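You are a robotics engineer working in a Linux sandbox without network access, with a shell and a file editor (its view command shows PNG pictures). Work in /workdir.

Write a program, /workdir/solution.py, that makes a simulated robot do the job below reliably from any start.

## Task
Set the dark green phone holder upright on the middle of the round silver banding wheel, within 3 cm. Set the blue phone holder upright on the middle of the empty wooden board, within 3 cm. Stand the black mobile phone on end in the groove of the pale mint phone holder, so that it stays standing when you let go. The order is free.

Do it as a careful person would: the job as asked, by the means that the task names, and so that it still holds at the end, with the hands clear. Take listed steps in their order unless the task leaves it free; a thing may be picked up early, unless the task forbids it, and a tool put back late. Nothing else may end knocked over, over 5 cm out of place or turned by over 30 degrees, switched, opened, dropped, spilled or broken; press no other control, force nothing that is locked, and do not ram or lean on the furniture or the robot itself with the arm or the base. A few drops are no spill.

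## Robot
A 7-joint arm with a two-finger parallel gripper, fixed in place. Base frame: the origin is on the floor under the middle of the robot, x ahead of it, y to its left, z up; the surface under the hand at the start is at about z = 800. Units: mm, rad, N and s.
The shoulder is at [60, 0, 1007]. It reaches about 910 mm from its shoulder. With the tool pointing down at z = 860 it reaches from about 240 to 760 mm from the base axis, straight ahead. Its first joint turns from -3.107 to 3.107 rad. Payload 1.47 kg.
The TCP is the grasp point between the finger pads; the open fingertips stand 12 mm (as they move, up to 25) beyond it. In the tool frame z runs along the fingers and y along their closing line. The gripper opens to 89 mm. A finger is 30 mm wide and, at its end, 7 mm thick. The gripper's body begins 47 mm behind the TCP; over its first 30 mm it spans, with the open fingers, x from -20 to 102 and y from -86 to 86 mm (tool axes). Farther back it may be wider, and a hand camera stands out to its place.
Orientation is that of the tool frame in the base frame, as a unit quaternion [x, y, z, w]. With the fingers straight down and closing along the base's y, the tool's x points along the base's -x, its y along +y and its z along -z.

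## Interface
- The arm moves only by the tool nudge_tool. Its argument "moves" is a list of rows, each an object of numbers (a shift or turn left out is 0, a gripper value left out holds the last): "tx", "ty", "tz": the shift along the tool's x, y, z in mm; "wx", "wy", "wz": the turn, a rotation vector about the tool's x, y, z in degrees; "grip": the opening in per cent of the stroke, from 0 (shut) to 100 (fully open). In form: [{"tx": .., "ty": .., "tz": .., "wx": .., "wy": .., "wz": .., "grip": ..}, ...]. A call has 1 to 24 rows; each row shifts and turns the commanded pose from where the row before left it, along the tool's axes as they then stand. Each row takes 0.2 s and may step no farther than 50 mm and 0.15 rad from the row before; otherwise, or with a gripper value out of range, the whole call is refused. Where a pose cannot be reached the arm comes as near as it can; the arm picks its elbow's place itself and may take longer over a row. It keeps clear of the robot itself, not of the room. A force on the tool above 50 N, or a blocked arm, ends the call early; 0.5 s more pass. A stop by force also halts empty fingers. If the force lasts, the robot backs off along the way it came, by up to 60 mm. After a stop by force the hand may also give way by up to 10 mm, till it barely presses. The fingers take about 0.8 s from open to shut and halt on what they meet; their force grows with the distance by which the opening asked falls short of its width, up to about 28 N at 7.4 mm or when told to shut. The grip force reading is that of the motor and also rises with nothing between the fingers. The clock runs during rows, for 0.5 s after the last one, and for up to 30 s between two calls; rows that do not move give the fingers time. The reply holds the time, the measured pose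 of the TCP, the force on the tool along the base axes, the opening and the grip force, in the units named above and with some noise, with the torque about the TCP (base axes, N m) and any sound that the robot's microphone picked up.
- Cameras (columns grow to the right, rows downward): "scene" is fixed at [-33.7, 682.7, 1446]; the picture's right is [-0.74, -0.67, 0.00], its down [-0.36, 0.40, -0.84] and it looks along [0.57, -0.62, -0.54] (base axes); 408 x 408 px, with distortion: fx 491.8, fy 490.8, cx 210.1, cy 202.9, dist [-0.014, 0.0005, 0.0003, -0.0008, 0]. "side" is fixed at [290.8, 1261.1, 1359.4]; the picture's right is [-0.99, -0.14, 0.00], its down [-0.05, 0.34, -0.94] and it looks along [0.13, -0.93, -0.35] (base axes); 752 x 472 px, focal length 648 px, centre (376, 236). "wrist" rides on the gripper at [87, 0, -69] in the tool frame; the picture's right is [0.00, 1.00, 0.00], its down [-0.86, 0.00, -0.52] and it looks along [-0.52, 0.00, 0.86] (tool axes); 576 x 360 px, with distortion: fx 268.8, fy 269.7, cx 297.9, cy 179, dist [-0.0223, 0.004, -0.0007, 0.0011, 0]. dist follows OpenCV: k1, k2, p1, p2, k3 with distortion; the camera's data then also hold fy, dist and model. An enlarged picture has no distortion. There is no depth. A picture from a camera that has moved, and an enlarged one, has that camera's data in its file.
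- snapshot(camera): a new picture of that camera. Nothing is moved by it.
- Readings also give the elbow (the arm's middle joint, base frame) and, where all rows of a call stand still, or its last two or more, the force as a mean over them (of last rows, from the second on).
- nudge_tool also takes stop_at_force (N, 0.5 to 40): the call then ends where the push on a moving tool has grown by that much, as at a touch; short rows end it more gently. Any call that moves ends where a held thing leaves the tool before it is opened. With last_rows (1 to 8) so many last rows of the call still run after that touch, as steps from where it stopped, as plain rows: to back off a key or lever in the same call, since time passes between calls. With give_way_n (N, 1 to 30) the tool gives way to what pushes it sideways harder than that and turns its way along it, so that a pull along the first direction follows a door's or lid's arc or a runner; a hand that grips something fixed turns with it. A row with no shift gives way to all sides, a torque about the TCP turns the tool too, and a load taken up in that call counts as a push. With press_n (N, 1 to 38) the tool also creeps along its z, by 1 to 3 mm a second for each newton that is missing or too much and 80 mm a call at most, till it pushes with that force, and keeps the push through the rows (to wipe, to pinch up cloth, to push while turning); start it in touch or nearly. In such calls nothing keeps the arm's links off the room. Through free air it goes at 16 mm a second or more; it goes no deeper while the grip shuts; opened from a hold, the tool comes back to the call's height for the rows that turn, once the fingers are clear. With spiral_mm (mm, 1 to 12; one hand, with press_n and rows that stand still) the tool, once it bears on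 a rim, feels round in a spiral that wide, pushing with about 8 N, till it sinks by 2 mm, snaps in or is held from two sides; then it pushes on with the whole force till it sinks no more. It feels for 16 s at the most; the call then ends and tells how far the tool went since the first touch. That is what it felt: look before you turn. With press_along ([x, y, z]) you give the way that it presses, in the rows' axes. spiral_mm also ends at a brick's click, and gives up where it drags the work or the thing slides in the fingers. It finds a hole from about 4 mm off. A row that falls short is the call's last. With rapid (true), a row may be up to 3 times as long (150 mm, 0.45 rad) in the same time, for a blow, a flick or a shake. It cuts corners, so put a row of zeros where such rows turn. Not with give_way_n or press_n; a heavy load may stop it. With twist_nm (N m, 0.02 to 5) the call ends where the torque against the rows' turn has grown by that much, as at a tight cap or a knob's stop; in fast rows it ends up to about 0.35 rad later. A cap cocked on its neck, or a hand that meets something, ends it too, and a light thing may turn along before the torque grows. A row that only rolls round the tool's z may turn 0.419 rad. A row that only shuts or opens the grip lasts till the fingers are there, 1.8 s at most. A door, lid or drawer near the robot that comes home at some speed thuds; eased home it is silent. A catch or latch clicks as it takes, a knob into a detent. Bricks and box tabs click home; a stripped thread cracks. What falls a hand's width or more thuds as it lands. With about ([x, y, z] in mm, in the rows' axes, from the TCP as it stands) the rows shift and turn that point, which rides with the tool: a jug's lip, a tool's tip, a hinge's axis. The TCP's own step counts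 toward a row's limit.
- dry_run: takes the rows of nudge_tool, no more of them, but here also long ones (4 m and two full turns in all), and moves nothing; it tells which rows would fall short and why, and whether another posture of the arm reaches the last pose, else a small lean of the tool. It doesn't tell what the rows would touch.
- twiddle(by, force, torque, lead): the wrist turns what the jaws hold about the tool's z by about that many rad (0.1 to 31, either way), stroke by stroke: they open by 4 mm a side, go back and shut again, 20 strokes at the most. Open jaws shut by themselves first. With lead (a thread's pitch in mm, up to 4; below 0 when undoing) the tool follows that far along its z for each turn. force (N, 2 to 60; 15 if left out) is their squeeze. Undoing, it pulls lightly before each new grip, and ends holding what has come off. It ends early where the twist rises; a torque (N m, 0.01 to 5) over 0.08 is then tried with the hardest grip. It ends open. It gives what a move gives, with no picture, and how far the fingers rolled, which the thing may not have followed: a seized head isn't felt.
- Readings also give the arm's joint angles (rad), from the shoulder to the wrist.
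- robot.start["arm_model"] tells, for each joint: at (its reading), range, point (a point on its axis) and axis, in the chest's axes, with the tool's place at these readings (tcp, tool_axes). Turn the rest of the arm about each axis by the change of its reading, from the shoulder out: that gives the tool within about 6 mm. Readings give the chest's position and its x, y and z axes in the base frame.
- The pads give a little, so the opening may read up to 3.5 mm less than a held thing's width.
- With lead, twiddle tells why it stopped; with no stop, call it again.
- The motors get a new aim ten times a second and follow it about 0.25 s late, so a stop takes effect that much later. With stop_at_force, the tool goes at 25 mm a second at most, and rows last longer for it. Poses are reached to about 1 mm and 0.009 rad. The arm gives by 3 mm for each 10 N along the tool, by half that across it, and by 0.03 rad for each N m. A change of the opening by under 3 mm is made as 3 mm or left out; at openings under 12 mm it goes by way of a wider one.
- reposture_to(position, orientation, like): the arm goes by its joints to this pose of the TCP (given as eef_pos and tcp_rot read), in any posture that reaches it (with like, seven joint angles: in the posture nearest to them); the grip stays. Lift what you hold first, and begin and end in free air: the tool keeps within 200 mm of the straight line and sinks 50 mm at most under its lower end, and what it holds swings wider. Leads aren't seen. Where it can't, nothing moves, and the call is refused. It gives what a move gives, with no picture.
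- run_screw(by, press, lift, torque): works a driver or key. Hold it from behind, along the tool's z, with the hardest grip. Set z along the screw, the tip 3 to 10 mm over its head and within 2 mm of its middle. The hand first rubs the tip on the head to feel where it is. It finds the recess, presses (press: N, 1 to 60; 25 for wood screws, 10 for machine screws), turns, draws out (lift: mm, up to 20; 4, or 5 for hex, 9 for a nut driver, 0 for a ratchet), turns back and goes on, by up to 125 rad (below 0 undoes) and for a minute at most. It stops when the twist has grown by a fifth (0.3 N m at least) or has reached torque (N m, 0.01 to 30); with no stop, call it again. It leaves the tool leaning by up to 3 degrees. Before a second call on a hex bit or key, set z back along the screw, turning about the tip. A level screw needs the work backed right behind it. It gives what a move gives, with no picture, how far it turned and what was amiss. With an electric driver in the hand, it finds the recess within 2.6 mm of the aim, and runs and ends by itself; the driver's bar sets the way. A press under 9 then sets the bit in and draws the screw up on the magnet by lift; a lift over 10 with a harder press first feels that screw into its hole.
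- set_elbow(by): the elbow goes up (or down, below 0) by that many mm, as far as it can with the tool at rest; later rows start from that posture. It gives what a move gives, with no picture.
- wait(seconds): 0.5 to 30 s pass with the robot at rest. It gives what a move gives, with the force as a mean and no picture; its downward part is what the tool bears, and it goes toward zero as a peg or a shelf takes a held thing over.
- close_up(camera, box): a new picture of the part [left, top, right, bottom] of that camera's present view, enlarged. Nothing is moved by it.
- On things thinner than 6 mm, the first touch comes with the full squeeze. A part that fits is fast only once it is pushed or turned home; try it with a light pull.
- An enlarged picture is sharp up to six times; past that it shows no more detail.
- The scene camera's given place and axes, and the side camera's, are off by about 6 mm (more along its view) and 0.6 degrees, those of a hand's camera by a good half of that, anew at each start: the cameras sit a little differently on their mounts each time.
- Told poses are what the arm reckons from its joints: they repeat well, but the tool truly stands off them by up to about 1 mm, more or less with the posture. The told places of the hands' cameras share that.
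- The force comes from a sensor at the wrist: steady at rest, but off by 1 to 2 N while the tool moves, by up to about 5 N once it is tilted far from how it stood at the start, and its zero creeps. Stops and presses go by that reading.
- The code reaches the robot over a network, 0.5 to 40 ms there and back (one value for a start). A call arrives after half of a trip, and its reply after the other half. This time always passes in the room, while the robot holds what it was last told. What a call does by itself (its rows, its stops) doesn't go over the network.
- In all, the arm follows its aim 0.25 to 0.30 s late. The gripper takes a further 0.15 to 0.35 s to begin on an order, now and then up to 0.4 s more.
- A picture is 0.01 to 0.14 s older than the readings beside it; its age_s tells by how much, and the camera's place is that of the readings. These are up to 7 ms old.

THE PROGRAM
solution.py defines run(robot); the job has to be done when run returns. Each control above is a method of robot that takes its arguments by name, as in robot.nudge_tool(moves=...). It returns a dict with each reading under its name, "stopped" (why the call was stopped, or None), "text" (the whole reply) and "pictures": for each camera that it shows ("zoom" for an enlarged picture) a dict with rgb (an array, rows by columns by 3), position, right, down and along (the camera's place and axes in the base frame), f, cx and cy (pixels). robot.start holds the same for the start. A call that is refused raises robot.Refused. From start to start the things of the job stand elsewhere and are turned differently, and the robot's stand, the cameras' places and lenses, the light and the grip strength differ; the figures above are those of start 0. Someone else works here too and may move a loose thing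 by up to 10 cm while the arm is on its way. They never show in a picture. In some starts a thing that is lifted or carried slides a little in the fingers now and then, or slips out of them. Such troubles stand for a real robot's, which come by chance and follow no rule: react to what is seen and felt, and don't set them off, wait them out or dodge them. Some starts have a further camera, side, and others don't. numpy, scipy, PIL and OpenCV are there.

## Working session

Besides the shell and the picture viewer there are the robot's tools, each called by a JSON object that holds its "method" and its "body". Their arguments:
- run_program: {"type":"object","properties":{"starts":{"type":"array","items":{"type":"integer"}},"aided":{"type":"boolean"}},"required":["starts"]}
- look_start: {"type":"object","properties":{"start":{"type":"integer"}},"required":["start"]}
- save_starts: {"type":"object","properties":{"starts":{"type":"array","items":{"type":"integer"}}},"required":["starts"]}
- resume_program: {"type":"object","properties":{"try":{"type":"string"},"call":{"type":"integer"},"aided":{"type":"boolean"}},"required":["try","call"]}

Start 0 reads:
clock: 0.0
eef_pos: [369.9, -155.2, 1079.6]
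tcp_rot: [0.001, 1.0, 0.0, 0.0]
contact_force: [0.0, 0.0, 0.0]
ft_torque: [0.0, 0.0, 0.0]
grip_width: 88.8
finger_force: 0.0
joint angles: [-1.682, -0.784, 0.805, 2.11, 0.534, 1.628, 2.128]
elbow: [117.8, 175.9, 1240.0]
chest position: [0.1, 0.0, 1006.8]
chest axes: [[1.0, -0.0002, 0.0], [0.0002, 1.0, 0.0], [0.0, 0.0, 1.0]]
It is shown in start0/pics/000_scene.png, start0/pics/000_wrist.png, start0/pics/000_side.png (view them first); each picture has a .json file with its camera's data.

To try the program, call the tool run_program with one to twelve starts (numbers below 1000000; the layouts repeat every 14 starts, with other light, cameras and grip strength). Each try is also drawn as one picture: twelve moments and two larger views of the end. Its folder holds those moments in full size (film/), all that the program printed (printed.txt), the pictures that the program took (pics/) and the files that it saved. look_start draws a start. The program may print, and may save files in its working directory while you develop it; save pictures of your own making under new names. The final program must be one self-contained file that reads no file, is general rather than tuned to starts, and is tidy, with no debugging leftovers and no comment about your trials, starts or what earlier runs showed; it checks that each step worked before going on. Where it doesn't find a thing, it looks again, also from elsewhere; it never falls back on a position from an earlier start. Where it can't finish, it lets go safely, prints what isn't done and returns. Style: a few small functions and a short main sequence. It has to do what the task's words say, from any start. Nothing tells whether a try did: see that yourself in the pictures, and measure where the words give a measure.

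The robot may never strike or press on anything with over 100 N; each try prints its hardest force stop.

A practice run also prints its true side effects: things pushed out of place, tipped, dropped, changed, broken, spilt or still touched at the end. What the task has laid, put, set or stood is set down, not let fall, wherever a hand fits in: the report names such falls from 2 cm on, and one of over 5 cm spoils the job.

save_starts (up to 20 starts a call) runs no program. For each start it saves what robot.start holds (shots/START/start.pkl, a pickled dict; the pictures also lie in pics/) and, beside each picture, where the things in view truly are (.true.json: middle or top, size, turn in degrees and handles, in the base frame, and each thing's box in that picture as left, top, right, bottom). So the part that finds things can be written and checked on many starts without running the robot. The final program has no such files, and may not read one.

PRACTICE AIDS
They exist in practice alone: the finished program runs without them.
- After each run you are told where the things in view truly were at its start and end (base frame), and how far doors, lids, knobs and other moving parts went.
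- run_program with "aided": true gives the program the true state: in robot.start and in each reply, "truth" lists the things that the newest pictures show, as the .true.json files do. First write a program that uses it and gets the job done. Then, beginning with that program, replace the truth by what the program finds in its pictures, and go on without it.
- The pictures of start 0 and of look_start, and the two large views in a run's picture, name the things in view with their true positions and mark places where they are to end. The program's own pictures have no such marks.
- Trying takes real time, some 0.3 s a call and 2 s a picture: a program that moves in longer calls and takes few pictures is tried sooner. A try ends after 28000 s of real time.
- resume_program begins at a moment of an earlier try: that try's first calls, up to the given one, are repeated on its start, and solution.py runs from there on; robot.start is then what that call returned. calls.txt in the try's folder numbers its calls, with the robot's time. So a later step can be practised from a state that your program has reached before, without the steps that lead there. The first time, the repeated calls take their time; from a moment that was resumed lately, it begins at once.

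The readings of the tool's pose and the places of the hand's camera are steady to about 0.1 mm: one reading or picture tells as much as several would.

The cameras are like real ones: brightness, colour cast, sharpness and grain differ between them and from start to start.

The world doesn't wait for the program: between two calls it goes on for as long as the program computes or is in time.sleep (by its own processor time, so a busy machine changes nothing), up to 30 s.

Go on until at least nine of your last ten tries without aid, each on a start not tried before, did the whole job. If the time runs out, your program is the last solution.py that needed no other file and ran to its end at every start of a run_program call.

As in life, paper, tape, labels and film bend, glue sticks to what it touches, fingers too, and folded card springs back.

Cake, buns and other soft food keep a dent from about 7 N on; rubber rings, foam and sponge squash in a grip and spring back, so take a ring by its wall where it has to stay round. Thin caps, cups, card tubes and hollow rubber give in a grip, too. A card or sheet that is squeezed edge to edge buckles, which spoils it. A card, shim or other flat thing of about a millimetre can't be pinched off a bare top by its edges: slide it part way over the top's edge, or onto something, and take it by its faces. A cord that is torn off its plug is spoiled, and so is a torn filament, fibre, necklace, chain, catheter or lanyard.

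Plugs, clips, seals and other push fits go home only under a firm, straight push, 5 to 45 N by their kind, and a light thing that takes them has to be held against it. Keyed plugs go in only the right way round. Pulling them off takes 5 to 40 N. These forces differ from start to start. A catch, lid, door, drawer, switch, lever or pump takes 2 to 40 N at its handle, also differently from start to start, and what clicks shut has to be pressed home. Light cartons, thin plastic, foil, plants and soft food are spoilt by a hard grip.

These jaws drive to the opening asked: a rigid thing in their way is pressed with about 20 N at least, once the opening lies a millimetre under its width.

```bash
cd /workdir; ls -laR . | head -50; cat start0/pics/*.json; nproc; free -g; python3 -c "import cv2, scipy, numpy; print(cv2.__version__, scipy.__version__, numpy.__version__)"; pip list 2>/dev/null
```

```text
.:
total 16
drwxr-xr-x  4 agent agent 4096 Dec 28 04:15 .
drwxr-xr-x 22 root  root  4096 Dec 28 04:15 ..
drwxr-xr-x  2 agent agent 4096 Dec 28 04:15 pics
drwxr-xr-x  3 agent agent 4096 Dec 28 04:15 start0

./pics:
total 8
drwxr-xr-x 2 agent agent 4096 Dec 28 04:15 .
drwxr-xr-x 4 agent agent 4096 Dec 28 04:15 ..

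./start0:
total 12
drwxr-xr-x 3 agent agent 4096 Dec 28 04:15 .
drwxr-xr-x 4 agent agent 4096 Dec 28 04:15 ..
drwxr-xr-x 2 agent agent 4096 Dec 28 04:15 pics

./start0/pics:
total 1116
drwxr-xr-x 2 agent agent   4096 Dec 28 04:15 .
drwxr-xr-x 3 agent agent   4096 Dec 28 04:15 ..
-rw-r--r-- 1 agent agent    274 Jan  1  1970 000_scene.json
-rw-r--r-- 1 agent agent 285933 Jan  1  1970 000_scene.png
-rw-r--r-- 1 agent agent    198 Jan  1  1970 000_side.json
-rw-r--r-- 1 agent agent 557387 Jan  1  1970 000_side.png
-rw-r--r-- 1 agent agent    273 Jan  1  1970 000_wrist.json
-rw-r--r-- 1 agent agent 270412 Jan  1  1970 000_wrist.png
{"position": [-33.7, 682.7, 1446.0], "right": [-0.7386, -0.6741, 0.0], "down": [-0.3649, 0.3999, -0.8408], "along": [0.5668, -0.621, -0.5414], "f": 491.8, "cx": 210.1, "cy": 202.9, "fy": 490.8, "dist": [-0.014, 0.0005, 0.0003, -0.0008, 0], "model": "radial", "age_s": 0.105}{"position": [290.8, 1261.1, 1359.4], "right": [-0.9906, -0.1367, 0.0], "down": [-0.0474, 0.3431, -0.9381], "along": [0.1283, -0.9293, -0.3464], "f": 648.4, "cx": 376.0, "cy": 236.0, "age_s": 0.114}{"position": [282.9, -154.4, 1148.6], "right": [0.0024, 1.0, 0.0007], "down": [0.8555, -0.0024, 0.5178], "along": [0.5178, -0.0007, -0.8555], "f": 268.8, "cx": 297.9, "cy": 179.0, "fy": 269.7, "dist": [-0.0223, 0.004, -0.0007, 0.0011, 0], "model": "radial", "age_s": 0.093}2
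               total        used        free      shared  buff/cache   available
Mem:               3           0           3           0           0           3
Swap:              0           0           0
4.12.0 1.16.1 2.3.5
```

View /workdir/start0/pics/000_scene.png

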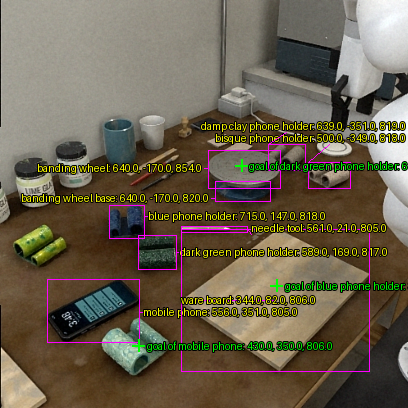

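View /workdir/start0/pics/000_wrist.png

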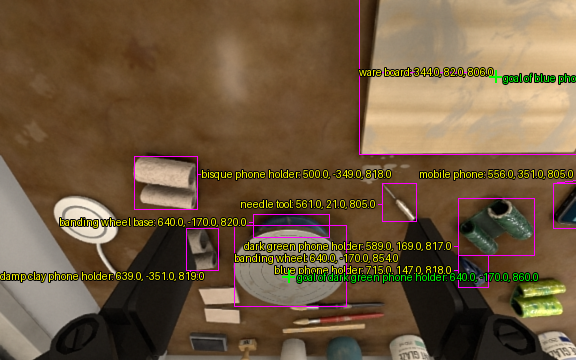

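View /workdir/start0/pics/000_side.png

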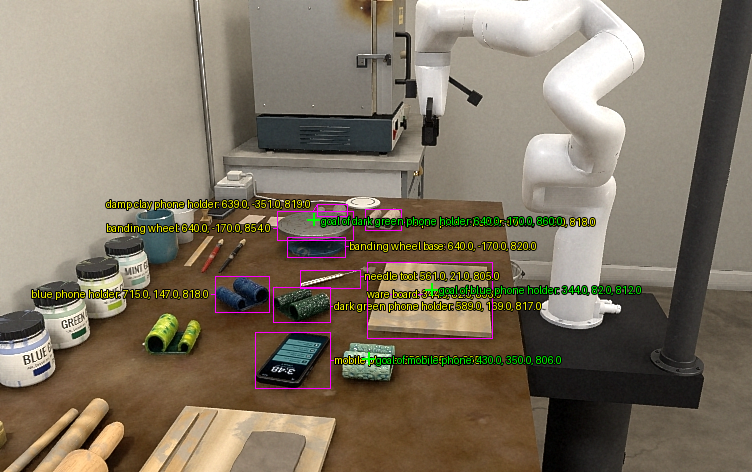

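{"method": "save_starts", "body": {"starts": [0,1,2,3,4,5,6,7,8,9,10,11,12,13,14,15,16,17,18,19]}}

```text
shots/0: start.pkl, pics/000_scene.true.json, pics/000_wrist.true.json, pics/000_side.true.json
shots/1: start.pkl, pics/000_scene.true.json, pics/000_wrist.true.json, pics/000_side.true.json
shots/2: start.pkl, pics/000_scene.true.json, pics/000_wrist.true.json, pics/000_side.true.json
shots/3: start.pkl, pics/000_scene.true.json, pics/000_wrist.true.json, pics/000_side.true.json
shots/4: start.pkl, pics/000_scene.true.json, pics/000_wrist.true.json, pics/000_side.true.json
shots/5: start.pkl, pics/000_scene.true.json, pics/000_wrist.true.json, pics/000_side.true.json
shots/6: start.pkl, pics/000_scene.true.json, pics/000_wrist.true.json, pics/000_side.true.json
shots/7: start.pkl, pics/000_scene.true.json, pics/000_wrist.true.json, pics/000_side.true.json
shots/8: start.pkl, pics/000_scene.true.json, pics/000_wrist.true.json, pics/000_side.true.json
shots/9: start.pkl, pics/000_scene.true.json, pics/000_wrist.true.json, pics/000_side.true.json
shots/10: start.pkl, pics/000_scene.true.json, pics/000_wrist.true.json, pics/000_side.true.json
shots/11: start.pkl, pics/000_scene.true.json, pics/000_wrist.true.json, pics/000_side.true.json
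shots/12: start.pkl, pics/000_scene.true.json, pics/000_wrist.true.json, pics/000_side.true.json
shots/13: start.pkl, pics/000_scene.true.json, pics/000_wrist.true.json, pics/000_side.true.json
shots/14: start.pkl, pics/000_scene.true.json, pics/000_wrist.true.json, pics/000_side.true.json
shots/15: start.pkl, pics/000_scene.true.json, pics/000_wrist.true.json, pics/000_side.true.json
shots/16: start.pkl, pics/000_scene.true.json, pics/000_wrist.true.json, pics/000_side.true.json
shots/17: start.pkl, pics/000_scene.true.json, pics/000_wrist.true.json, pics/000_side.true.json
shots/18: start.pkl, pics/000_scene.true.json, pics/000_wrist.true.json, pics/000_side.true.json
shots/19: start.pkl, pics/000_scene.true.json, pics/000_wrist.true.json, pics/000_side.true.json
```

```bash
cd /workdir; ls -R shots/0; cat shots/0/pics/000_scene.true.json; echo; python3 -c "
import pickle
d=pickle.load(open('shots/0/start.pkl','rb'))
for k,v in d.items():
    if k=='pictures':
        for c,p in v.items(): print(c,{a:(b if a!='rgb' else b.shape) for a,b in p.items()})
    else: print(k,repr(v))
"
```

```text
shots/0:
pics
start.pkl

shots/0/pics:
000_scene.json
000_scene.png
000_scene.true.json
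000_side.json
000_side.png
000_side.true.json
000_wrist.json
000_wrist.png
000_wrist.true.json
{"time_s": 0.0, "things": [{"name": "dark green phone holder", "centre": [589.0, 169.0, 817.0], "size": [85.0, 74.0, 34.0], "yaw": -41.0, "tilt": 0, "foot_top_z": [800.0, 834.0], "box": [138, 235, 176, 269]}, {"name": "banding wheel top", "top": [640.0, -170.0, 860.0], "size": [120.0, 120.0], "yaw": -90.0}, {"name": "blue phone holder", "centre": [715.0, 147.0, 818.0], "size": [76.0, 75.0, 36.0], "yaw": 52.0, "tilt": 0, "foot_top_z": [800.0, 836.0], "box": [109, 205, 144, 238]}, {"name": "ware board", "top": [344.0, 82.0, 812.0], "size": [284.0, 204.0], "yaw": 90.0}, {"name": "mobile phone", "centre": [556.0, 351.0, 805.0], "size": [77.0, 154.0, 11.0], "yaw": -8.0, "tilt": 0, "foot_top_z": [800.0, 811.0], "box": [47, 279, 139, 342]}, {"name": "mint phone holder groove", "top": [430.0, 350.0, 806.0], "size": [16.0, 90.0], "yaw": -90.0}, {"name": "banding wheel", "centre": [640.0, -170.0, 854.0], "handles": [[550.0, -170.0, 855.0]], "moves": "turns", "axis": [0.0, 0.0, 1.0], "pivot": [640.0, -170.0, 800.0], "now": 0.0, "shut_open": [0.0, 360.0], "box": [208, 150, 280, 188]}, {"name": "bisque phone holder", "centre": [500.0, -349.0, 818.0], "size": [76.0, 75.0, 36.0], "yaw": -10.0, "tilt": 0, "foot_top_z": [800.0, 836.0], "box": [308, 162, 350, 188]}, {"name": "ware board", "centre": [344.0, 82.0, 806.0], "size": [300.0, 220.0, 12.0], "yaw": 90.0, "tilt": 0, "foot_top_z": [800.0, 812.0], "box": [181, 229, 369, 371]}, {"name": "banding wheel base", "centre": [640.0, -170.0, 820.0], "size": [140.0, 140.0, 40.0], "yaw": -90.0, "tilt": 0, "foot_top_z": [800.0, 840.0], "box": [215, 181, 270, 201]}, {"name": "needle tool", "centre": [561.0, 21.0, 805.0], "size": [149.0, 11.0, 11.0], "yaw":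 -138.0, "tilt": 0, "foot_top_z": [800.0, 811.0], "box": [181, 226, 247, 232]}, {"name": "damp clay phone holder", "centre": [639.0, -351.0, 819.0], "size": [83.0, 81.0, 39.0], "yaw": 10.0, "tilt": 0, "foot_top_z": [800.0, 839.0], "box": [268, 144, 305, 170]}]}
stopped None
text 'clock: 0.0\neef_pos: [369.9, -155.2, 1079.6]\ntcp_rot: [0.001, 1.0, 0.0, 0.0]\ncontact_force: [0.0, 0.0, 0.0]\nft_torque: [0.0, 0.0, 0.0]\ngrip_width: 88.8\nfinger_force: 0.0\njoint angles: [-1.682, -0.784, 0.805, 2.11, 0.534, 1.628, 2.128]\nelbow: [117.8, 175.9, 1240.0]\nchest position: [0.1, 0.0, 1006.8]\nchest axes: [[1.0, -0.0002, 0.0], [0.0002, 1.0, 0.0], [0.0, 0.0, 1.0]]'
clock 0.0
eef_pos [369.9, -155.2, 1079.6]
tcp_rot [0.001, 1.0, 0.0, 0.0]
contact_force [0.0, 0.0, 0.0]
ft_torque [0.0, 0.0, 0.0]
grip_width 88.8
finger_force 0.0
joint angles [-1.682, -0.784, 0.805, 2.11, 0.534, 1.628, 2.128]
elbow [117.8, 175.9, 1240.0]
chest position [0.1, 0.0, 1006.8]
chest axes [[1.0, -0.0002, 0.0], [0.0002, 1.0, 0.0], [0.0, 0.0, 1.0]]
scene {'position': array([ -33.7,  682.7, 1446. ]), 'right': array([-0.7386, -0.6741,  0.    ]), 'down': array([-0.3649,  0.3999, -0.8408]), 'along': array([ 0.5668, -0.621 , -0.5414]), 'f': 491.8, 'cx': 210.1, 'cy': 202.9, 'fy': 490.8, 'dist': array([-0.014 ,  0.0005,  0.0003, -0.0008,  0.    ]), 'model': 'radial', 'age_s': 0.105, 'rgb': (408, 408, 3)}
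wrist {'position': array([ 282.9, -154.4, 1148.6]), 'right': array([2.4e-03, 1.0e+00, 7.0e-04]), 'down': array([ 0.8555, -0.0024,  0.5178]), 'along': array([ 5.178e-01, -7.000e-04, -8.555e-01]), 'f': 268.8, 'cx': 297.9, 'cy': 179.0, 'fy': 269.7, 'dist': array([-0.0223,  0.004 , -0.0007,  0.0011,  0.    ]), 'model': 'radial', 'age_s': 0.093, 'rgb': (360, 576, 3)}
side {'position': array([ 290.8, 1261.1, 1359.4]), 'right': array([-0.9906, -0.1367,  0.    ]), 'down': array([-0.0474,  0.3431, -0.9381]), 'along': array([ 0.1283, -0.9293, -0.3464]), 'f': 648.4, 'cx': 376.0, 'cy': 236.0, 'age_s': 0.114, 'rgb': (472, 752, 3)}
arm_model {'at': [-1.68215, -0.784, 0.8039, 2.10958, 0.53477, 1.62787, 2.12808], 'range': [[-3.05433, 3.05433], [-2.02458, 2.05949], [-3.05433, 3.05433], [-0.05236, 3.15905], [-3.05433, 3.05433], [-1.65806, 3.10669], [-3.05433, 3.05433]], 'point': [[60.0, 0.0, 0.0], [60.0, 0.0, 0.0], [83.0, 205.6, 207.5], [117.7, 175.8, 233.2], [329.7, -90.6, 319.4], [329.7, -90.6, 319.4], [369.9, -155.1, 222.4]], 'axis': [[0.0, 0.0, 1.0], [0.9938, -0.1112, 0.0], [0.0785, 0.7017, 0.7081], [0.7463, 0.4296, -0.5084], [0.5271, -0.8479, 0.0571], [0.8493, 0.528, 0.0004], [0.0003, 0.0002, -1.0]], 'slides': [False, False, False, False, False, False, False], 'tcp': [369.9, -155.1, 72.6], 'tool_axes': [[-1.0, 0.0011, -0.0003], [0.0011, 1.0, 0.0002], [0.0003, 0.0002, -1.0]]}
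```

```bash
cd /workdir; cat > util.py <<'E'
import pickle, json, numpy as np, cv2
def load(s):
    d=pickle.load(open(f'/workdir/shots/{s}/start.pkl','rb'))
    t={}
    for c in d['pictures']:
        for th in json.load(open(f'/workdir/shots/{s}/pics/000_{c}.true.json'))['things']:
            t.setdefault(th['name']+('/top' if 'top' in th else ''),th)
    return d,t
E
python3 -c "
from util import *
for s in range(20):
    d,t=load(s)
    print('==',s,d['eef_pos'],d['tcp_rot'],d['chest position'],d['joint angles'])
    for c,p in d['pictures'].items(): print('   ',c,p['position'],p['along'],p['f'],p['rgb'].shape)
    for k,v in t.items(): print('     ',k,v.get('centre',v.get('top')),v.get('size'),v.get('yaw'))
" | head -330
```

```text
== 0 [369.9, -155.2, 1079.6] [0.001, 1.0, 0.0, 0.0] [0.1, 0.0, 1006.8] [-1.682, -0.784, 0.805, 2.11, 0.534, 1.628, 2.128]
    scene [ -33.7  682.7 1446. ] [ 0.5668 -0.621  -0.5414] 491.8 (408, 408, 3)
    wrist [ 282.9 -154.4 1148.6] [ 5.178e-01 -7.000e-04 -8.555e-01] 268.8 (360, 576, 3)
    side [ 290.8 1261.1 1359.4] [ 0.1283 -0.9293 -0.3464] 648.4 (472, 752, 3)
      dark green phone holder [589.0, 169.0, 817.0] [85.0, 74.0, 34.0] -41.0
      banding wheel top/top [640.0, -170.0, 860.0] [120.0, 120.0] -90.0
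      blue phone holder [715.0, 147.0, 818.0] [76.0, 75.0, 36.0] 52.0
      ware board/top [344.0, 82.0, 812.0] [284.0, 204.0] 90.0
      mobile phone [556.0, 351.0, 805.0] [77.0, 154.0, 11.0] -8.0
      mint phone holder groove/top [430.0, 350.0, 806.0] [16.0, 90.0] -90.0
      banding wheel [640.0, -170.0, 854.0] None None
      bisque phone holder [500.0, -349.0, 818.0] [76.0, 75.0, 36.0] -10.0
      ware board [344.0, 82.0, 806.0] [300.0, 220.0, 12.0] 90.0
      banding wheel base [640.0, -170.0, 820.0] [140.0, 140.0, 40.0] -90.0
      needle tool [561.0, 21.0, 805.0] [149.0, 11.0, 11.0] -138.0
      damp clay phone holder [639.0, -351.0, 819.0] [83.0, 81.0, 39.0] 10.0
== 1 [390.7, -32.3, 1103.8] [0.0, 1.0, 0.0, 0.0] [0.1, 0.1, 1006.9] [1.201, -0.864, -0.771, 2.059, -0.567, 1.749, -2.615]
    scene [ 692.1 -463.7 1638.6] [-0.2701  0.5214 -0.8095] 360.9 (408, 408, 3)
    wrist [ 303.8  -33.1 1173. ] [ 0.515   0.0014 -0.8572] 268.8 (360, 576, 3)
    side [ 807.7  844.6 1128.1] [-0.4002 -0.8854 -0.2364] 648.4 (472, 752, 3)
      dark green phone holder [705.0, 256.0, 817.0] [85.0, 74.0, 34.0] 82.0
      banding wheel top/top [690.0, -170.0, 860.0] [120.0, 120.0] -90.0
      blue phone holder [753.0, 76.0, 818.0] [76.0, 75.0, 36.0] 134.0
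      ware board/top [368.0, -89.0, 812.0] [284.0, 204.0] -85.0
      mobile phone [565.0, 178.0, 805.0] [77.0, 154.0, 11.0] -35.0
      mint phone holder groove/top [480.0, 350.0, 806.0] [16.0, 90.0] -90.0
      ware board [368.0, -89.0, 806.0] [300.0, 220.0, 12.0] -85.0
      needle tool [611.0, 21.0, 805.0] [149.0, 11.0, 11.0] -138.0
      banding wheel [690.0, -170.0, 854.0] None None
      banding wheel base [690.0, -170.0, 820.0] [140.0, 140.0, 40.0] -90.0
== 2 [410.7, -213.1, 1074.2] [0.0, 1.0, 0.0, 0.0] [0.1, -0.0, 1007.0] [-0.705, -0.234, 0.14, 1.977, 0.033, 1.398, 2.566]
    scene [ 242.2  610.3 1635.7] [ 0.2695 -0.5579 -0.7849] 401.5 (408, 408, 3)
    wrist [ 323.6 -213.3 1143.5] [ 5.173e-01 -5.000e-04 -8.559e-01] 268.8 (360, 576, 3)
    side [-261.7  484.4 1294.7] [ 0.8136 -0.4055 -0.4167] 602.1 (472, 752, 3)
      dark green phone holder [734.0, 132.0, 817.0] [85.0, 74.0, 34.0] 74.0
      banding wheel top/top [640.0, -120.0, 860.0] [120.0, 120.0] -90.0
      blue phone holder [695.0, 250.0, 818.0] [76.0, 75.0, 36.0] 4.0
      ware board/top [316.0, 61.0, 812.0] [284.0, 204.0] -84.0
      mobile phone [586.0, 305.0, 806.0] [77.0, 154.0, 11.0] -3.0
      mint phone holder groove/top [430.0, 400.0, 806.0] [16.0, 90.0] -90.0
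      bisque phone holder [500.0, -299.0, 818.0] [76.0, 75.0, 36.0] -10.0
      banding wheel [640.0, -120.0, 854.0] None None
      damp clay phone holder [640.0, -301.0, 819.0] [83.0, 81.0, 39.0] 10.0
      banding wheel base [640.0, -120.0, 820.0] [140.0, 140.0, 40.0] -90.0
      ware board [316.0, 61.0, 806.0] [300.0, 220.0, 12.0] -84.0
      phone charging pad [580.0, -465.0, 805.0] [100.0, 100.0, 10.0] -90.0
      needle tool [561.0, 71.0, 805.0] [149.0, 11.0, 11.0] -138.0
== 3 [262.7, 305.5, 1070.6] [-0.001, 1.0, 0.0, 0.001] [0.1, -0.2, 1006.9] [0.979, -0.38, 0.005, 2.121, 0.0, 1.401, -2.161]
    scene [ 723.7 -645.6 1421.9] [-0.3236  0.7406 -0.5889] 348.5 (408, 408, 3)
    wrist [ 176.3  304.8 1139.7] [ 0.5177  0.0015 -0.8556] 268.8 (360, 576, 3)
    side [ 311.9  905.5 1172.2] [ 0.1743 -0.941  -0.29  ] 648.4 (472, 752, 3)
      dark green phone holder [729.0, 236.0, 817.0] [85.0, 74.0, 34.0] -93.0
      banding wheel top/top [690.0, -170.0, 860.0] [120.0, 120.0] -90.0
      blue phone holder [765.0, -5.0, 818.0] [76.0, 75.0, 36.0] -25.0
      ware board/top [351.0, -98.0, 812.0] [284.0, 204.0] -168.0
      mobile phone [636.0, 255.0, 806.0] [77.0, 154.0, 11.0] -3.0
      mint phone holder groove/top [480.0, 350.0, 806.0] [16.0, 90.0] -90.0
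      mint phone holder [480.0, 358.0, 820.0] [82.0, 74.0, 40.0] -90.0
== 4 [422.3, -221.6, 1048.7] [0.001, 1.0, 0.0, 0.0] [0.0, -0.1, 1007.1] [-0.74, -0.188, 0.175, 2.004, 0.033, 1.323, 2.566]
    scene [ 432.8  809.7 1472.5] [ 0.0538 -0.7812 -0.622 ] 368.2 (408, 408, 3)
    wrist [ 336.3 -220.9 1117.8] [ 5.172e-01 -7.000e-04 -8.559e-01] 268.8 (360, 576, 3)
    side [-157.9  625.5 1244.3] [ 0.7167 -0.6104 -0.3374] 648.4 (472, 752, 3)
      dark green phone holder [803.0, 158.0, 817.0] [85.0, 74.0, 34.0] -138.0
      banding wheel top/top [640.0, -220.0, 860.0] [120.0, 120.0] -90.0
      blue phone holder [709.0, 37.0, 818.0] [76.0, 75.0, 36.0] -118.0
      ware board/top [352.0, -94.0, 812.0] [284.0, 204.0] -99.0
      mobile phone [581.0, 351.0, 805.0] [77.0, 154.0, 11.0] 143.0
      mint phone holder groove/top [430.0, 300.0, 806.0] [16.0, 90.0] -90.0
      ware board [352.0, -94.0, 806.0] [300.0, 220.0, 12.0] -99.0
      banding wheel [640.0, -220.0, 854.0] None None
      bisque phone holder [500.0, -399.0, 818.0] [76.0, 75.0, 36.0] -10.0
      banding wheel base [640.0, -220.0, 820.0] [140.0, 140.0, 40.0] -90.0
      needle tool [561.0, -29.0, 805.0] [149.0, 11.0, 11.0] -138.0
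      damp clay phone holder [639.0, -401.0, 819.0] [83.0, 81.0, 39.0] 10.0
== 5 [362.8, 120.5, 1101.1] [0.0, 1.0, 0.0, 0.0] [-0.0, 0.0, 1007.1] [1.288, -0.674, -0.607, 2.112, -0.363, 1.607, -2.365]
    scene [ 710.9 -468.7 1656.9] [-0.3136  0.4669 -0.8268] 386.9 (408, 408, 3)
    wrist [ 276.5  119.6 1170.3] [ 5.168e-01  2.000e-04 -8.561e-01] 268.8 (360, 576, 3)
    side [ 254.9 -765.5 1327.2] [ 0.1851  0.8791 -0.4392] 644.5 (472, 752, 3)
      dark green phone holder [693.0, -21.0, 817.0] [85.0, 74.0, 34.0] 113.0
      banding wheel top/top [640.0, -220.0, 860.0] [120.0, 120.0] -90.0
      blue phone holder [600.0, 184.0, 818.0] [76.0, 75.0, 36.0] 40.0
      ware board/top [322.0, -73.0, 812.0] [284.0, 204.0] -93.0
      mobile phone [620.0, 327.0, 805.0] [77.0, 154.0, 11.0] -125.0
      mint phone holder groove/top [430.0, 300.0, 806.0] [16.0, 90.0] -90.0
      mint phone holder [430.0, 308.0, 820.0] [82.0, 74.0, 40.0] -90.0
      ware board [322.0, -73.0, 806.0] [300.0, 220.0, 12.0] -93.0
      needle tool [561.0, -29.0, 805.0] [149.0, 11.0, 11.0] -138.0
== 6 [453.5, -91.2, 1045.8] [0.0, 1.0, 0.0, 0.001] [-0.1, -0.1, 1007.3] [-0.723, -0.284, 0.433, 2.08, 0.122, 1.323, 2.805]
    scene [  93.1  676.5 1520.3] [ 0.4219 -0.62   -0.6615] 421.2 (408, 408, 3)
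    wrist [ 366.5  -92.1 1114.8] [ 0.5194  0.0011 -0.8546] 268.8 (360, 576, 3)
    side [ 861.1  845.7 1177.8] [-0.4458 -0.8472 -0.2891] 648.4 (472, 752, 3)
      dark green phone holder [704.0, 264.0, 817.0] [85.0, 74.0, 34.0] -92.0
      banding wheel top/top [640.0, -120.0, 860.0] [120.0, 120.0] -90.0
      blue phone holder [807.0, 194.0, 818.0] [76.0, 75.0, 36.0] 81.0
      ware board/top [304.0, 114.0, 812.0] [284.0, 204.0] -106.0
      mobile phone [551.0, 263.0, 805.0] [77.0, 154.0, 11.0] -32.0
      mint phone holder groove/top [430.0, 400.0, 806.0] [16.0, 90.0] -90.0
      banding wheel [640.0, -120.0, 854.0] None None
      banding wheel base [640.0, -120.0, 820.0] [140.0, 140.0, 40.0] -90.0
      bisque phone holder [500.0, -299.0, 818.0] [76.0, 75.0, 36.0] -10.0
      needle tool [561.0, 71.0, 805.0] [149.0, 11.0, 11.0] -138.0
      ware board [304.0, 114.0, 806.0] [300.0, 220.0, 12.0] -106.0
      damp clay phone holder [639.0, -301.0, 819.0] [83.0, 81.0, 39.0] 10.0
      black glaze brush [814.0, -25.0, 806.0] [200.0, 12.0, 12.0] -87.0
      bisque test tile [780.0, -270.0, 803.0] [75.0, 50.0, 7.0] -86.0
== 7 [375.4, -112.1, 1079.0] [0.0, 1.0, 0.001, -0.001] [0.1, 0.2, 1006.8] [-1.477, -0.777, 0.749, 2.145, 0.497, 1.616, 2.274]
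    scene [ 611.5  811.  1426.8] [-0.1454 -0.8085 -0.5702] 324.7 (408, 408, 3)
    wrist [ 288.2 -111.5 1148.2] [ 5.156e-01  6.000e-04 -8.568e-01] 268.8 (360, 576, 3)
    side [ -70.   700.4 1259.2] [ 0.6349 -0.6759 -0.3743] 624.1 (472, 752, 3)
      dark green phone holder [700.0, 42.0, 817.0] [85.0, 74.0, 34.0] -25.0
      banding wheel top/top [640.0, -170.0, 860.0] [120.0, 120.0] -90.0
      blue phone holder [818.0, 213.0, 818.0] [76.0, 75.0, 36.0] 163.0
      ware board/top [327.0, -93.0, 812.0] [284.0, 204.0] -115.0
      mobile phone [591.0, 294.0, 805.0] [77.0, 154.0, 11.0] 46.0
      mint phone holder groove/top [430.0, 350.0, 806.0] [16.0, 90.0] -90.0
      ware board [327.0, -93.0, 806.0] [300.0, 220.0, 12.0] -115.0
      banding wheel [640.0, -170.0, 854.0] None None
      needle tool [561.0, 21.0, 805.0] [149.0, 11.0, 11.0] -138.0
      bisque phone holder [500.0, -349.0, 818.0] [76.0, 75.0, 36.0] -10.0
      banding wheel base [640.0, -170.0, 820.0] [140.0, 140.0, 40.0] -90.0
      damp clay phone holder [640.0, -351.0, 819.0] [83.0, 81.0, 39.0] 10.0
== 8 [226.0, 379.2, 1145.3] [0.0, 1.0, 0.0, 0.0] [0.0, -0.0, 1006.9] [1.147, -0.185, 0.01, 1.726, 0.002, 1.599, -1.984]
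    scene [ 867.   664.2 1508.1] [-0.4785 -0.5748 -0.6638] 368.5 (408, 408, 3)
    wrist [ 139.2  378.6 1214.3] [ 5.160e-01 -7.000e-04 -8.566e-01] 268.8 (360, 576, 3)
    side [ 357.7 -739.3 1281.7] [ 0.1073  0.9171 -0.384 ] 648.4 (472, 752, 3)
      dark green phone holder [679.0, 60.0, 817.0] [85.0, 74.0, 34.0] -175.0
      banding wheel top/top [640.0, -170.0, 860.0] [120.0, 120.0] -90.0
      blue phone holder [622.0, 381.0, 818.0] [76.0, 75.0, 36.0] -56.0
      ware board/top [360.0, 107.0, 812.0] [284.0, 204.0] 96.0
      mobile phone [586.0, 202.0, 805.0] [77.0, 154.0, 11.0] 70.0
      mint phone holder groove/top [430.0, 350.0, 806.0] [16.0, 90.0] -90.0
      mint phone holder [430.0, 358.0, 820.0] [82.0, 74.0, 40.0] -90.0
== 9 [450.6, 12.9, 1097.1] [0.001, 1.0, -0.001, -0.001] [-0.1, -0.0, 1007.0] [1.417, -0.686, -0.951, 1.929, -0.545, 1.646, -2.595]
    scene [ 912.3  408.4 1687. ] [-0.442  -0.3311 -0.8336] 405.3 (408, 408, 3)
    wrist [ 364.6   13.7 1166.4] [ 0.5155 -0.0024 -0.8569] 268.8 (360, 576, 3)
    side [ 321.6  912.4 1235.2] [ 0.1795 -0.9096 -0.3747] 577.8 (472, 752, 3)
      dark green phone holder [730.0, 88.0, 817.0] [85.0, 74.0, 34.0] -83.0
      banding wheel top/top [640.0, -170.0, 860.0] [120.0, 120.0] -90.0
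      blue phone holder [854.0, 153.0, 818.0] [76.0, 75.0, 36.0] -62.0
      ware board/top [352.0, 71.0, 812.0] [284.0, 204.0] 95.0
      mobile phone [552.0, 350.0, 805.0] [77.0, 154.0, 11.0] -161.0
      mint phone holder groove/top [430.0, 350.0, 806.0] [16.0, 90.0] -90.0
      ware board [352.0, 71.0, 806.0] [300.0, 220.0, 12.0] 95.0
      needle tool [561.0, 21.0, 805.0] [149.0, 11.0, 11.0] -138.0
      banding wheel [640.0, -170.0, 854.0] None None
      banding wheel base [640.0, -170.0, 820.0] [140.0, 140.0, 40.0] -90.0
      phone side button [523.0, 317.0, 806.0] None None
      mint phone holder [430.0, 358.0, 820.0] [82.0, 74.0, 40.0] -90.0
== 10 [453.1, -234.4, 1072.8] [0.0, 1.0, 0.0, 0.0] [0.2, 0.1, 1006.9] [-0.579, -0.072, 0.04, 1.819, 0.003, 1.396, 2.602]
    scene [ 219.9  518.  1659.2] [ 0.3064 -0.6233 -0.7194] 299.5 (408, 408, 3)
    wrist [ 367.  -234.6 1142. ] [ 5.158e-01  8.000e-04 -8.568e-01] 268.8 (360, 576, 3)
    side [ 599.1  820.9 1181.3] [-0.1092 -0.9504 -0.2913] 617.1 (472, 752, 3)
      dark green phone holder [735.0, -78.0, 817.0] [85.0, 74.0, 34.0] -113.0
      banding wheel top/top [640.0, -370.0, 860.0] [120.0, 120.0] -90.0
      blue phone holder [806.0, 225.0, 818.0] [76.0, 75.0, 36.0] -89.0
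      ware board/top [324.0, -253.0, 812.0] [284.0, 204.0] 6.0
      mobile phone [599.0, 72.0, 805.0] [77.0, 154.0, 11.0] 171.0
      mint phone holder groove/top [430.0, 150.0, 806.0] [16.0, 90.0] -90.0
      ware board [324.0, -253.0, 806.0] [300.0, 220.0, 12.0] 6.0
      needle tool [561.0, -179.0, 805.0] [149.0, 11.0, 11.0] -138.0
      banding wheel [640.0, -370.0, 854.0] None None
      banding wheel base [640.0, -370.0, 820.0] [140.0, 140.0, 40.0] -90.0
      bisque phone holder [500.0, -549.0, 818.0] [76.0, 75.0, 36.0] -10.0
      damp clay phone holder [639.0, -551.0, 819.0] [83.0, 81.0, 39.0] 10.0
== 11 [458.6, -52.3, 1045.9] [0.001, 1.0, -0.001, 0.0] [0.0, 0.1, 1007.1] [1.358, -0.803, -1.051, 2.035, -0.675, 1.58, -2.67]
    scene [ 582.7 -523.9 1675.4] [-0.0969  0.6177 -0.7805] 310.0 (408, 408, 3)
    wrist [ 372.9  -52.  1115. ] [ 0.5168 -0.0022 -0.8561] 268.8 (360, 576, 3)
    side [ 203.6 -748.4 1148.4] [ 0.3176  0.9119 -0.2598] 633.0 (472, 752, 3)
      dark green phone holder [595.0, 437.0, 817.0] [85.0, 74.0, 34.0] 74.0
      banding wheel top/top [690.0, -170.0, 860.0] [120.0, 120.0] -90.0
      blue phone holder [910.0, 193.0, 818.0] [76.0, 75.0, 36.0] -161.0
      ware board/top [379.0, -103.0, 812.0] [284.0, 204.0] 102.0
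      mobile phone [745.0, 111.0, 805.0] [77.0, 154.0, 11.0] 166.0
      mint phone holder groove/top [480.0, 350.0, 806.0] [16.0, 90.0] -90.0
      ware board [379.0, -103.0, 806.0] [300.0, 220.0, 12.0] 102.0
      needle tool [611.0, 21.0, 805.0] [149.0, 11.0, 11.0] -138.0
      banding wheel [690.0, -170.0, 854.0] None None
      banding wheel base [690.0, -170.0, 820.0] [140.0, 140.0, 40.0] -90.0
      bisque phone holder [550.0, -349.0, 818.0] [76.0, 75.0, 36.0] -10.0
      damp clay phone holder [689.0, -351.0, 819.0] [83.0, 81.0, 39.0] 10.0
== 12 [430.7, -195.0, 1111.3] [0.0, 1.0, 0.0, 0.0] [-0.0, -0.0, 1006.9] [-0.682, -0.195, 0.175, 1.833, 0.033, 1.503, 2.627]
    scene [ 863.9  418.9 1651.3] [-0.447  -0.3834 -0.8082] 382.2 (408, 408, 3)
    wrist [ 343.1 -195.1 1180.5] [ 5.170e-01  8.000e-04 -8.559e-01] 268.8 (360, 576, 3)
    side [ -78.   711.3 1311.7] [ 0.6025 -0.6749 -0.426 ] 598.0 (472, 752, 3)
      dark green phone holder [693.0, 175.0, 817.0] [85.0, 74.0, 34.0] -3.0
      banding wheel top/top [640.0, -170.0, 860.0] [120.0, 120.0] -90.0
      blue phone holder [697.0, 67.0, 818.0] [76.0, 75.0, 36.0] 0.0
      ware board/top [344.0, 126.0, 812.0] [284.0, 204.0] 92.0
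      mobile phone [553.0, 296.0, 805.0] [77.0, 154.0, 11.0] -4.0
      mint phone holder groove/top [430.0, 350.0, 806.0] [16.0, 90.0] -90.0
      banding wheel [640.0, -170.0, 854.0] None None
      bisque phone holder [500.0, -349.0, 818.0] [76.0, 75.0, 36.0] -10.0
      banding wheel base [640.0, -170.0, 820.0] [140.0, 140.0, 40.0] -90.0
      damp clay phone holder [639.0, -351.0, 819.0] [83.0, 81.0, 39.0] 10.0
      needle tool [561.0, 21.0, 805.0] [149.0, 11.0, 11.0] -138.0
== 13 [421.9, -135.2, 1056.8] [0.002, 1.0, 0.0, 0.002] [-0.1, -0.0, 1007.0] [-1.754, -0.78, 0.976, 2.061, 0.625, 1.581, 2.211]
    scene [ 166.7 -725.4 1521.6] [ 0.3121  0.7191 -0.6208] 343.3 (408, 408, 3)
    wrist [ 335.1 -135.5 1125.6] [ 0.5191 -0.0013 -0.8547] 268.8 (360, 576, 3)
    side [ 218.5  654.7 1311.1] [ 0.3077 -0.8457 -0.436 ] 581.5 (472, 752, 3)
      dark green phone holder [664.0, -13.0, 817.0] [85.0, 74.0, 34.0] -163.0
      banding wheel top/top [640.0, -370.0, 860.0] [120.0, 120.0] -90.0
      blue phone holder [832.0, -31.0, 818.0] [76.0, 75.0, 36.0] 146.0
      ware board/top [327.0, -64.0, 812.0] [284.0, 204.0] -81.0
      mobile phone [611.0, 149.0, 805.0] [77.0, 154.0, 11.0] -105.0
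      mint phone holder groove/top [430.0, 150.0, 806.0] [16.0, 90.0] -90.0
      ware board [327.0, -64.0, 806.0] [300.0, 220.0, 12.0] -81.0
      needle tool [561.0, -179.0, 805.0] [149.0, 11.0, 11.0] -138.0
      banding wheel [640.0, -370.0, 854.0] None None
      mint phone holder [430.0, 158.0, 820.0] [82.0, 74.0, 40.0] -90.0
      banding wheel base [640.0, -370.0, 820.0] [140.0, 140.0, 40.0] -90.0
== 14 [358.1, 311.3, 1133.8] [0.0, 1.0, 0.0, 0.0] [0.0, 0.0, 1006.9] [0.799, -0.136, 0.007, 1.712, 0.002, 1.566, -2.335]
    scene [ 658.  -362.8 1702.2] [-0.2195  0.4439 -0.8688] 381.7 (408, 408, 3)
    wrist [ 271.9  311.7 1203.1] [ 0.5176  0.0009 -0.8556] 268.8 (360, 576, 3)
    side [ 433.7  957.1 1178.6] [-8.000e-04 -9.513e-01 -3.082e-01] 620.6 (472, 752, 3)
      dark green phone holder [589.0, 169.0, 817.0] [85.0, 74.0, 34.0] -41.0
      banding wheel top/top [640.0, -170.0, 860.0] [120.0, 120.0] -90.0
      blue phone holder [715.0, 147.0, 818.0] [76.0, 75.0, 36.0] 52.0
      ware board/top [344.0, 82.0, 812.0] [284.0, 204.0] 90.0
      mobile phone [556.0, 351.0, 805.0] [77.0, 154.0, 11.0] -8.0
      mint phone holder groove/top [430.0, 350.0, 806.0] [16.0, 90.0] -90.0
      mint phone holder [430.0, 358.0, 820.0] [82.0, 74.0, 40.0] -90.0
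      ware board [344.0, 82.0, 806.0] [300.0, 220.0, 12.0] 90.0
== 15 [323.6, 423.1, 1072.5] [0.0, 1.0, 0.0, 0.0] [0.1, 0.1, 1007.0] [0.995, 0.068, 0.019, 1.658, -0.002, 1.415, -2.128]
    scene [ 502.5 -654.1 1464.1] [-0.0975  0.7839 -0.6132] 360.0 (408, 408, 3)
    wrist [ 236.2  423.5 1141.6] [ 5.171e-01 -4.000e-04 -8.559e-01] 268.8 (360, 576, 3)
    side [ 468.8  947.8 1234.2] [-0.0072 -0.9404 -0.34  ] 648.4 (472, 752, 3)
      dark green phone holder [705.0, 256.0, 817.0] [85.0, 74.0, 34.0] 82.0
      banding wheel top/top [690.0, -170.0, 860.0] [120.0, 120.0] -90.0
      blue phone holder [753.0, 76.0, 818.0] [76.0, 75.0, 36.0] 134.0
      ware board/top [368.0, -89.0, 812.0] [284.0, 204.0] -85.0
      mobile phone [565.0, 178.0, 805.0] [77.0, 154.0, 11.0] -35.0
      mint phone holder groove/top [480.0, 350.0, 806.0] [16.0, 90.0] -90.0
      mint phone holder [480.0, 358.0, 820.0] [82.0, 74.0, 40.0] -90.0
      clay slab [570.0, 680.0, 815.0] None None
== 16 [339.8, 283.0, 1149.7] [0.0, 1.0, 0.0, 0.001] [0.0, 0.0, 1007.0] [0.78, -0.234, 0.01, 1.761, 0.002, 1.614, -2.351]
    scene [ 252.4  790.5 1471.9] [ 0.1833 -0.7635 -0.6192] 376.3 (408, 408, 3)
    wrist [ 252.4  283.6 1219. ] [ 0.518  -0.0013 -0.8554] 268.8 (360, 576, 3)
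    side [ 877.3  789.9 1248.1] [-0.509  -0.7689 -0.3869] 617.7 (472, 752, 3)
      dark green phone holder [734.0, 132.0, 817.0] [85.0, 74.0, 34.0] 74.0
      banding wheel top/top [640.0, -120.0, 860.0] [120.0, 120.0] -90.0
      blue phone holder [695.0, 249.0, 818.0] [76.0, 75.0, 36.0] 4.0
      ware board/top [316.0, 61.0, 812.0] [284.0, 204.0] -84.0
      mobile phone [586.0, 305.0, 806.0] [77.0, 154.0, 11.0] -3.0
      mint phone holder groove/top [430.0, 400.0, 806.0] [16.0, 90.0] -90.0
      mint phone holder [430.0, 408.0, 820.0] [82.0, 74.0, 40.0] -90.0
      ware board [316.0, 61.0, 806.0] [300.0, 220.0, 12.0] -84.0
== 17 [377.3, 105.5, 1078.3] [0.001, 1.0, 0.0, 0.0] [-0.1, -0.1, 1007.0] [1.201, -0.648, -0.621, 2.166, -0.36, 1.531, -2.442]
    scene [ 206.3 -615.4 1472.7] [ 0.2811  0.7402 -0.6108] 353.3 (408, 408, 3)
    wrist [ 289.8  106.3 1147.4] [ 0.5164  0.     -0.8563] 268.8 (360, 576, 3)
    side [  -5.5  723.7 1320.7] [ 0.5269 -0.7331 -0.4299] 606.2 (472, 752, 3)
      dark green phone holder [729.0, 236.0, 817.0] [85.0, 74.0, 34.0] -93.0
      banding wheel top/top [690.0, -170.0, 860.0] [120.0, 120.0] -90.0
      blue phone holder [765.0, -5.0, 818.0] [76.0, 75.0, 36.0] -25.0
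      ware board/top [351.0, -98.0, 812.0] [284.0, 204.0] -168.0
      mobile phone [636.0, 255.0, 806.0] [77.0, 154.0, 11.0] -3.0
      mint phone holder groove/top [480.0, 350.0, 806.0] [16.0, 90.0] -90.0
      ware board [351.0, -98.0, 806.0] [300.0, 220.0, 12.0] -168.0
      needle tool [611.0, 21.0, 805.0] [149.0, 11.0, 11.0] -138.0
      mint phone holder [480.0, 358.0, 820.0] [82.0, 74.0, 40.0] -90.0
== 18 [382.6, 372.4, 1057.2] [0.0, 1.0, 0.0, 0.0] [0.2, 0.1, 1007.0] [0.843, 0.045, 0.014, 1.73, 0.0, 1.367, -2.285]
    scene [ 734.9 -570.4 1525.3] [-0.2934  0.6434 -0.7071] 322.5 (408, 408, 3)
    wrist [ 296.   371.5 1126.4] [ 0.5165  0.0018 -0.8563] 268.8 (360, 576, 3)
    side [ -43.7  737.  1241.6] [ 0.5762 -0.7393 -0.3485] 644.0 (472, 752, 3)
      dark green phone holder [803.0, 158.0, 817.0] [85.0, 74.0, 34.0] -138.0
      banding wheel top/top [640.0, -220.0, 860.0] [120.0, 120.0] -90.0
      blue phone holder [709.0, 37.0, 818.0] [76.0, 75.0, 36.0] -118.0
      ware board/top [352.0, -94.0, 812.0] [284.0, 204.0] -99.0
      mobile phone [581.0, 351.0, 805.0] [77.0, 154.0, 11.0] 143.0
      mint phone holder groove/top [430.0, 300.0, 806.0] [16.0, 90.0] -90.0
      mint phone holder [430.0, 308.0, 820.0] [82.0, 74.0, 40.0] -90.0
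      phone side button [537.0, 357.0, 806.0] None None
      clay slab [520.0, 630.0, 815.0] None None
      slab board [565.0, 630.0, 806.0] [340.0, 220.0, 12.0] -90.0
      slab guide stick [630.0, 622.0, 815.0] [300.0, 20.0, 6.0] -90.0
== 19 [364.7, -138.6, 1096.1] [0.0, 1.0, 0.0, 0.0] [0.1, 0.1, 1006.9] [-1.658, -0.82, 0.766, 2.086, 0.536, 1.695, 2.136]
    scene [  60.   728.2 1491.8] [ 0.4263 -0.7052 -0.5666] 494.7 (408, 408, 3)
    wrist [ 278.6 -139.  1165.3] [ 5.166e-01  4.000e-04 -8.562e-01] 268.8 (360, 576, 3)
    side [ 624.1  895.4 1273. ] [-0.2316 -0.881  -0.4126] 571.8 (472, 752, 3)
      dark green phone holder [693.0, -21.0, 817.0] [85.0, 74.0, 34.0] 113.0
      banding wheel top/top [640.0, -220.0, 860.0] [120.0, 120.0] -90.0
      blue phone holder [600.0, 184.0, 818.0] [76.0, 75.0, 36.0] 40.0
      ware board/top [322.0, -73.0, 812.0] [284.0, 204.0] -93.0
      mobile phone [620.0, 327.0, 805.0] [77.0, 154.0, 11.0] -125.0
      mint phone holder groove/top [430.0, 300.0, 806.0] [16.0, 90.0] -90.0
      ware board [322.0, -73.0, 806.0] [300.0, 220.0, 12.0] -93.0
      banding wheel [640.0, -220.0, 854.0] None None
      needle tool [561.0, -29.0, 805.0] [149.0, 11.0, 11.0] -138.0
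      banding wheel base [640.0, -220.0, 820.0] [140.0, 140.0, 40.0] -90.0
      bisque phone holder [500.0, -399.0, 818.0] [76.0, 75.0, 36.0] -10.0
```

```bash
cd /workdir; python3 -c "
from util import *
for name,rng in (('a',range(0,6)),('b',range(6,12)),('c',range(12,18))):
    ims=[]
    for s in rng:
        d,t=load(s)
        im=cv2.resize(d['pictures']['scene']['rgb'],(612,612),interpolation=cv2.INTER_CUBIC)[:,:,::-1].copy()
        cv2.putText(im,str(s),(5,25),0,1,(0,0,255),2)
        ims.append(im)
    cv2.imwrite(f'pics/scenes_{name}.png',np.vstack([np.hstack(ims[:3]),np.hstack(ims[3:])]))
"
```

```text
(no output)
```

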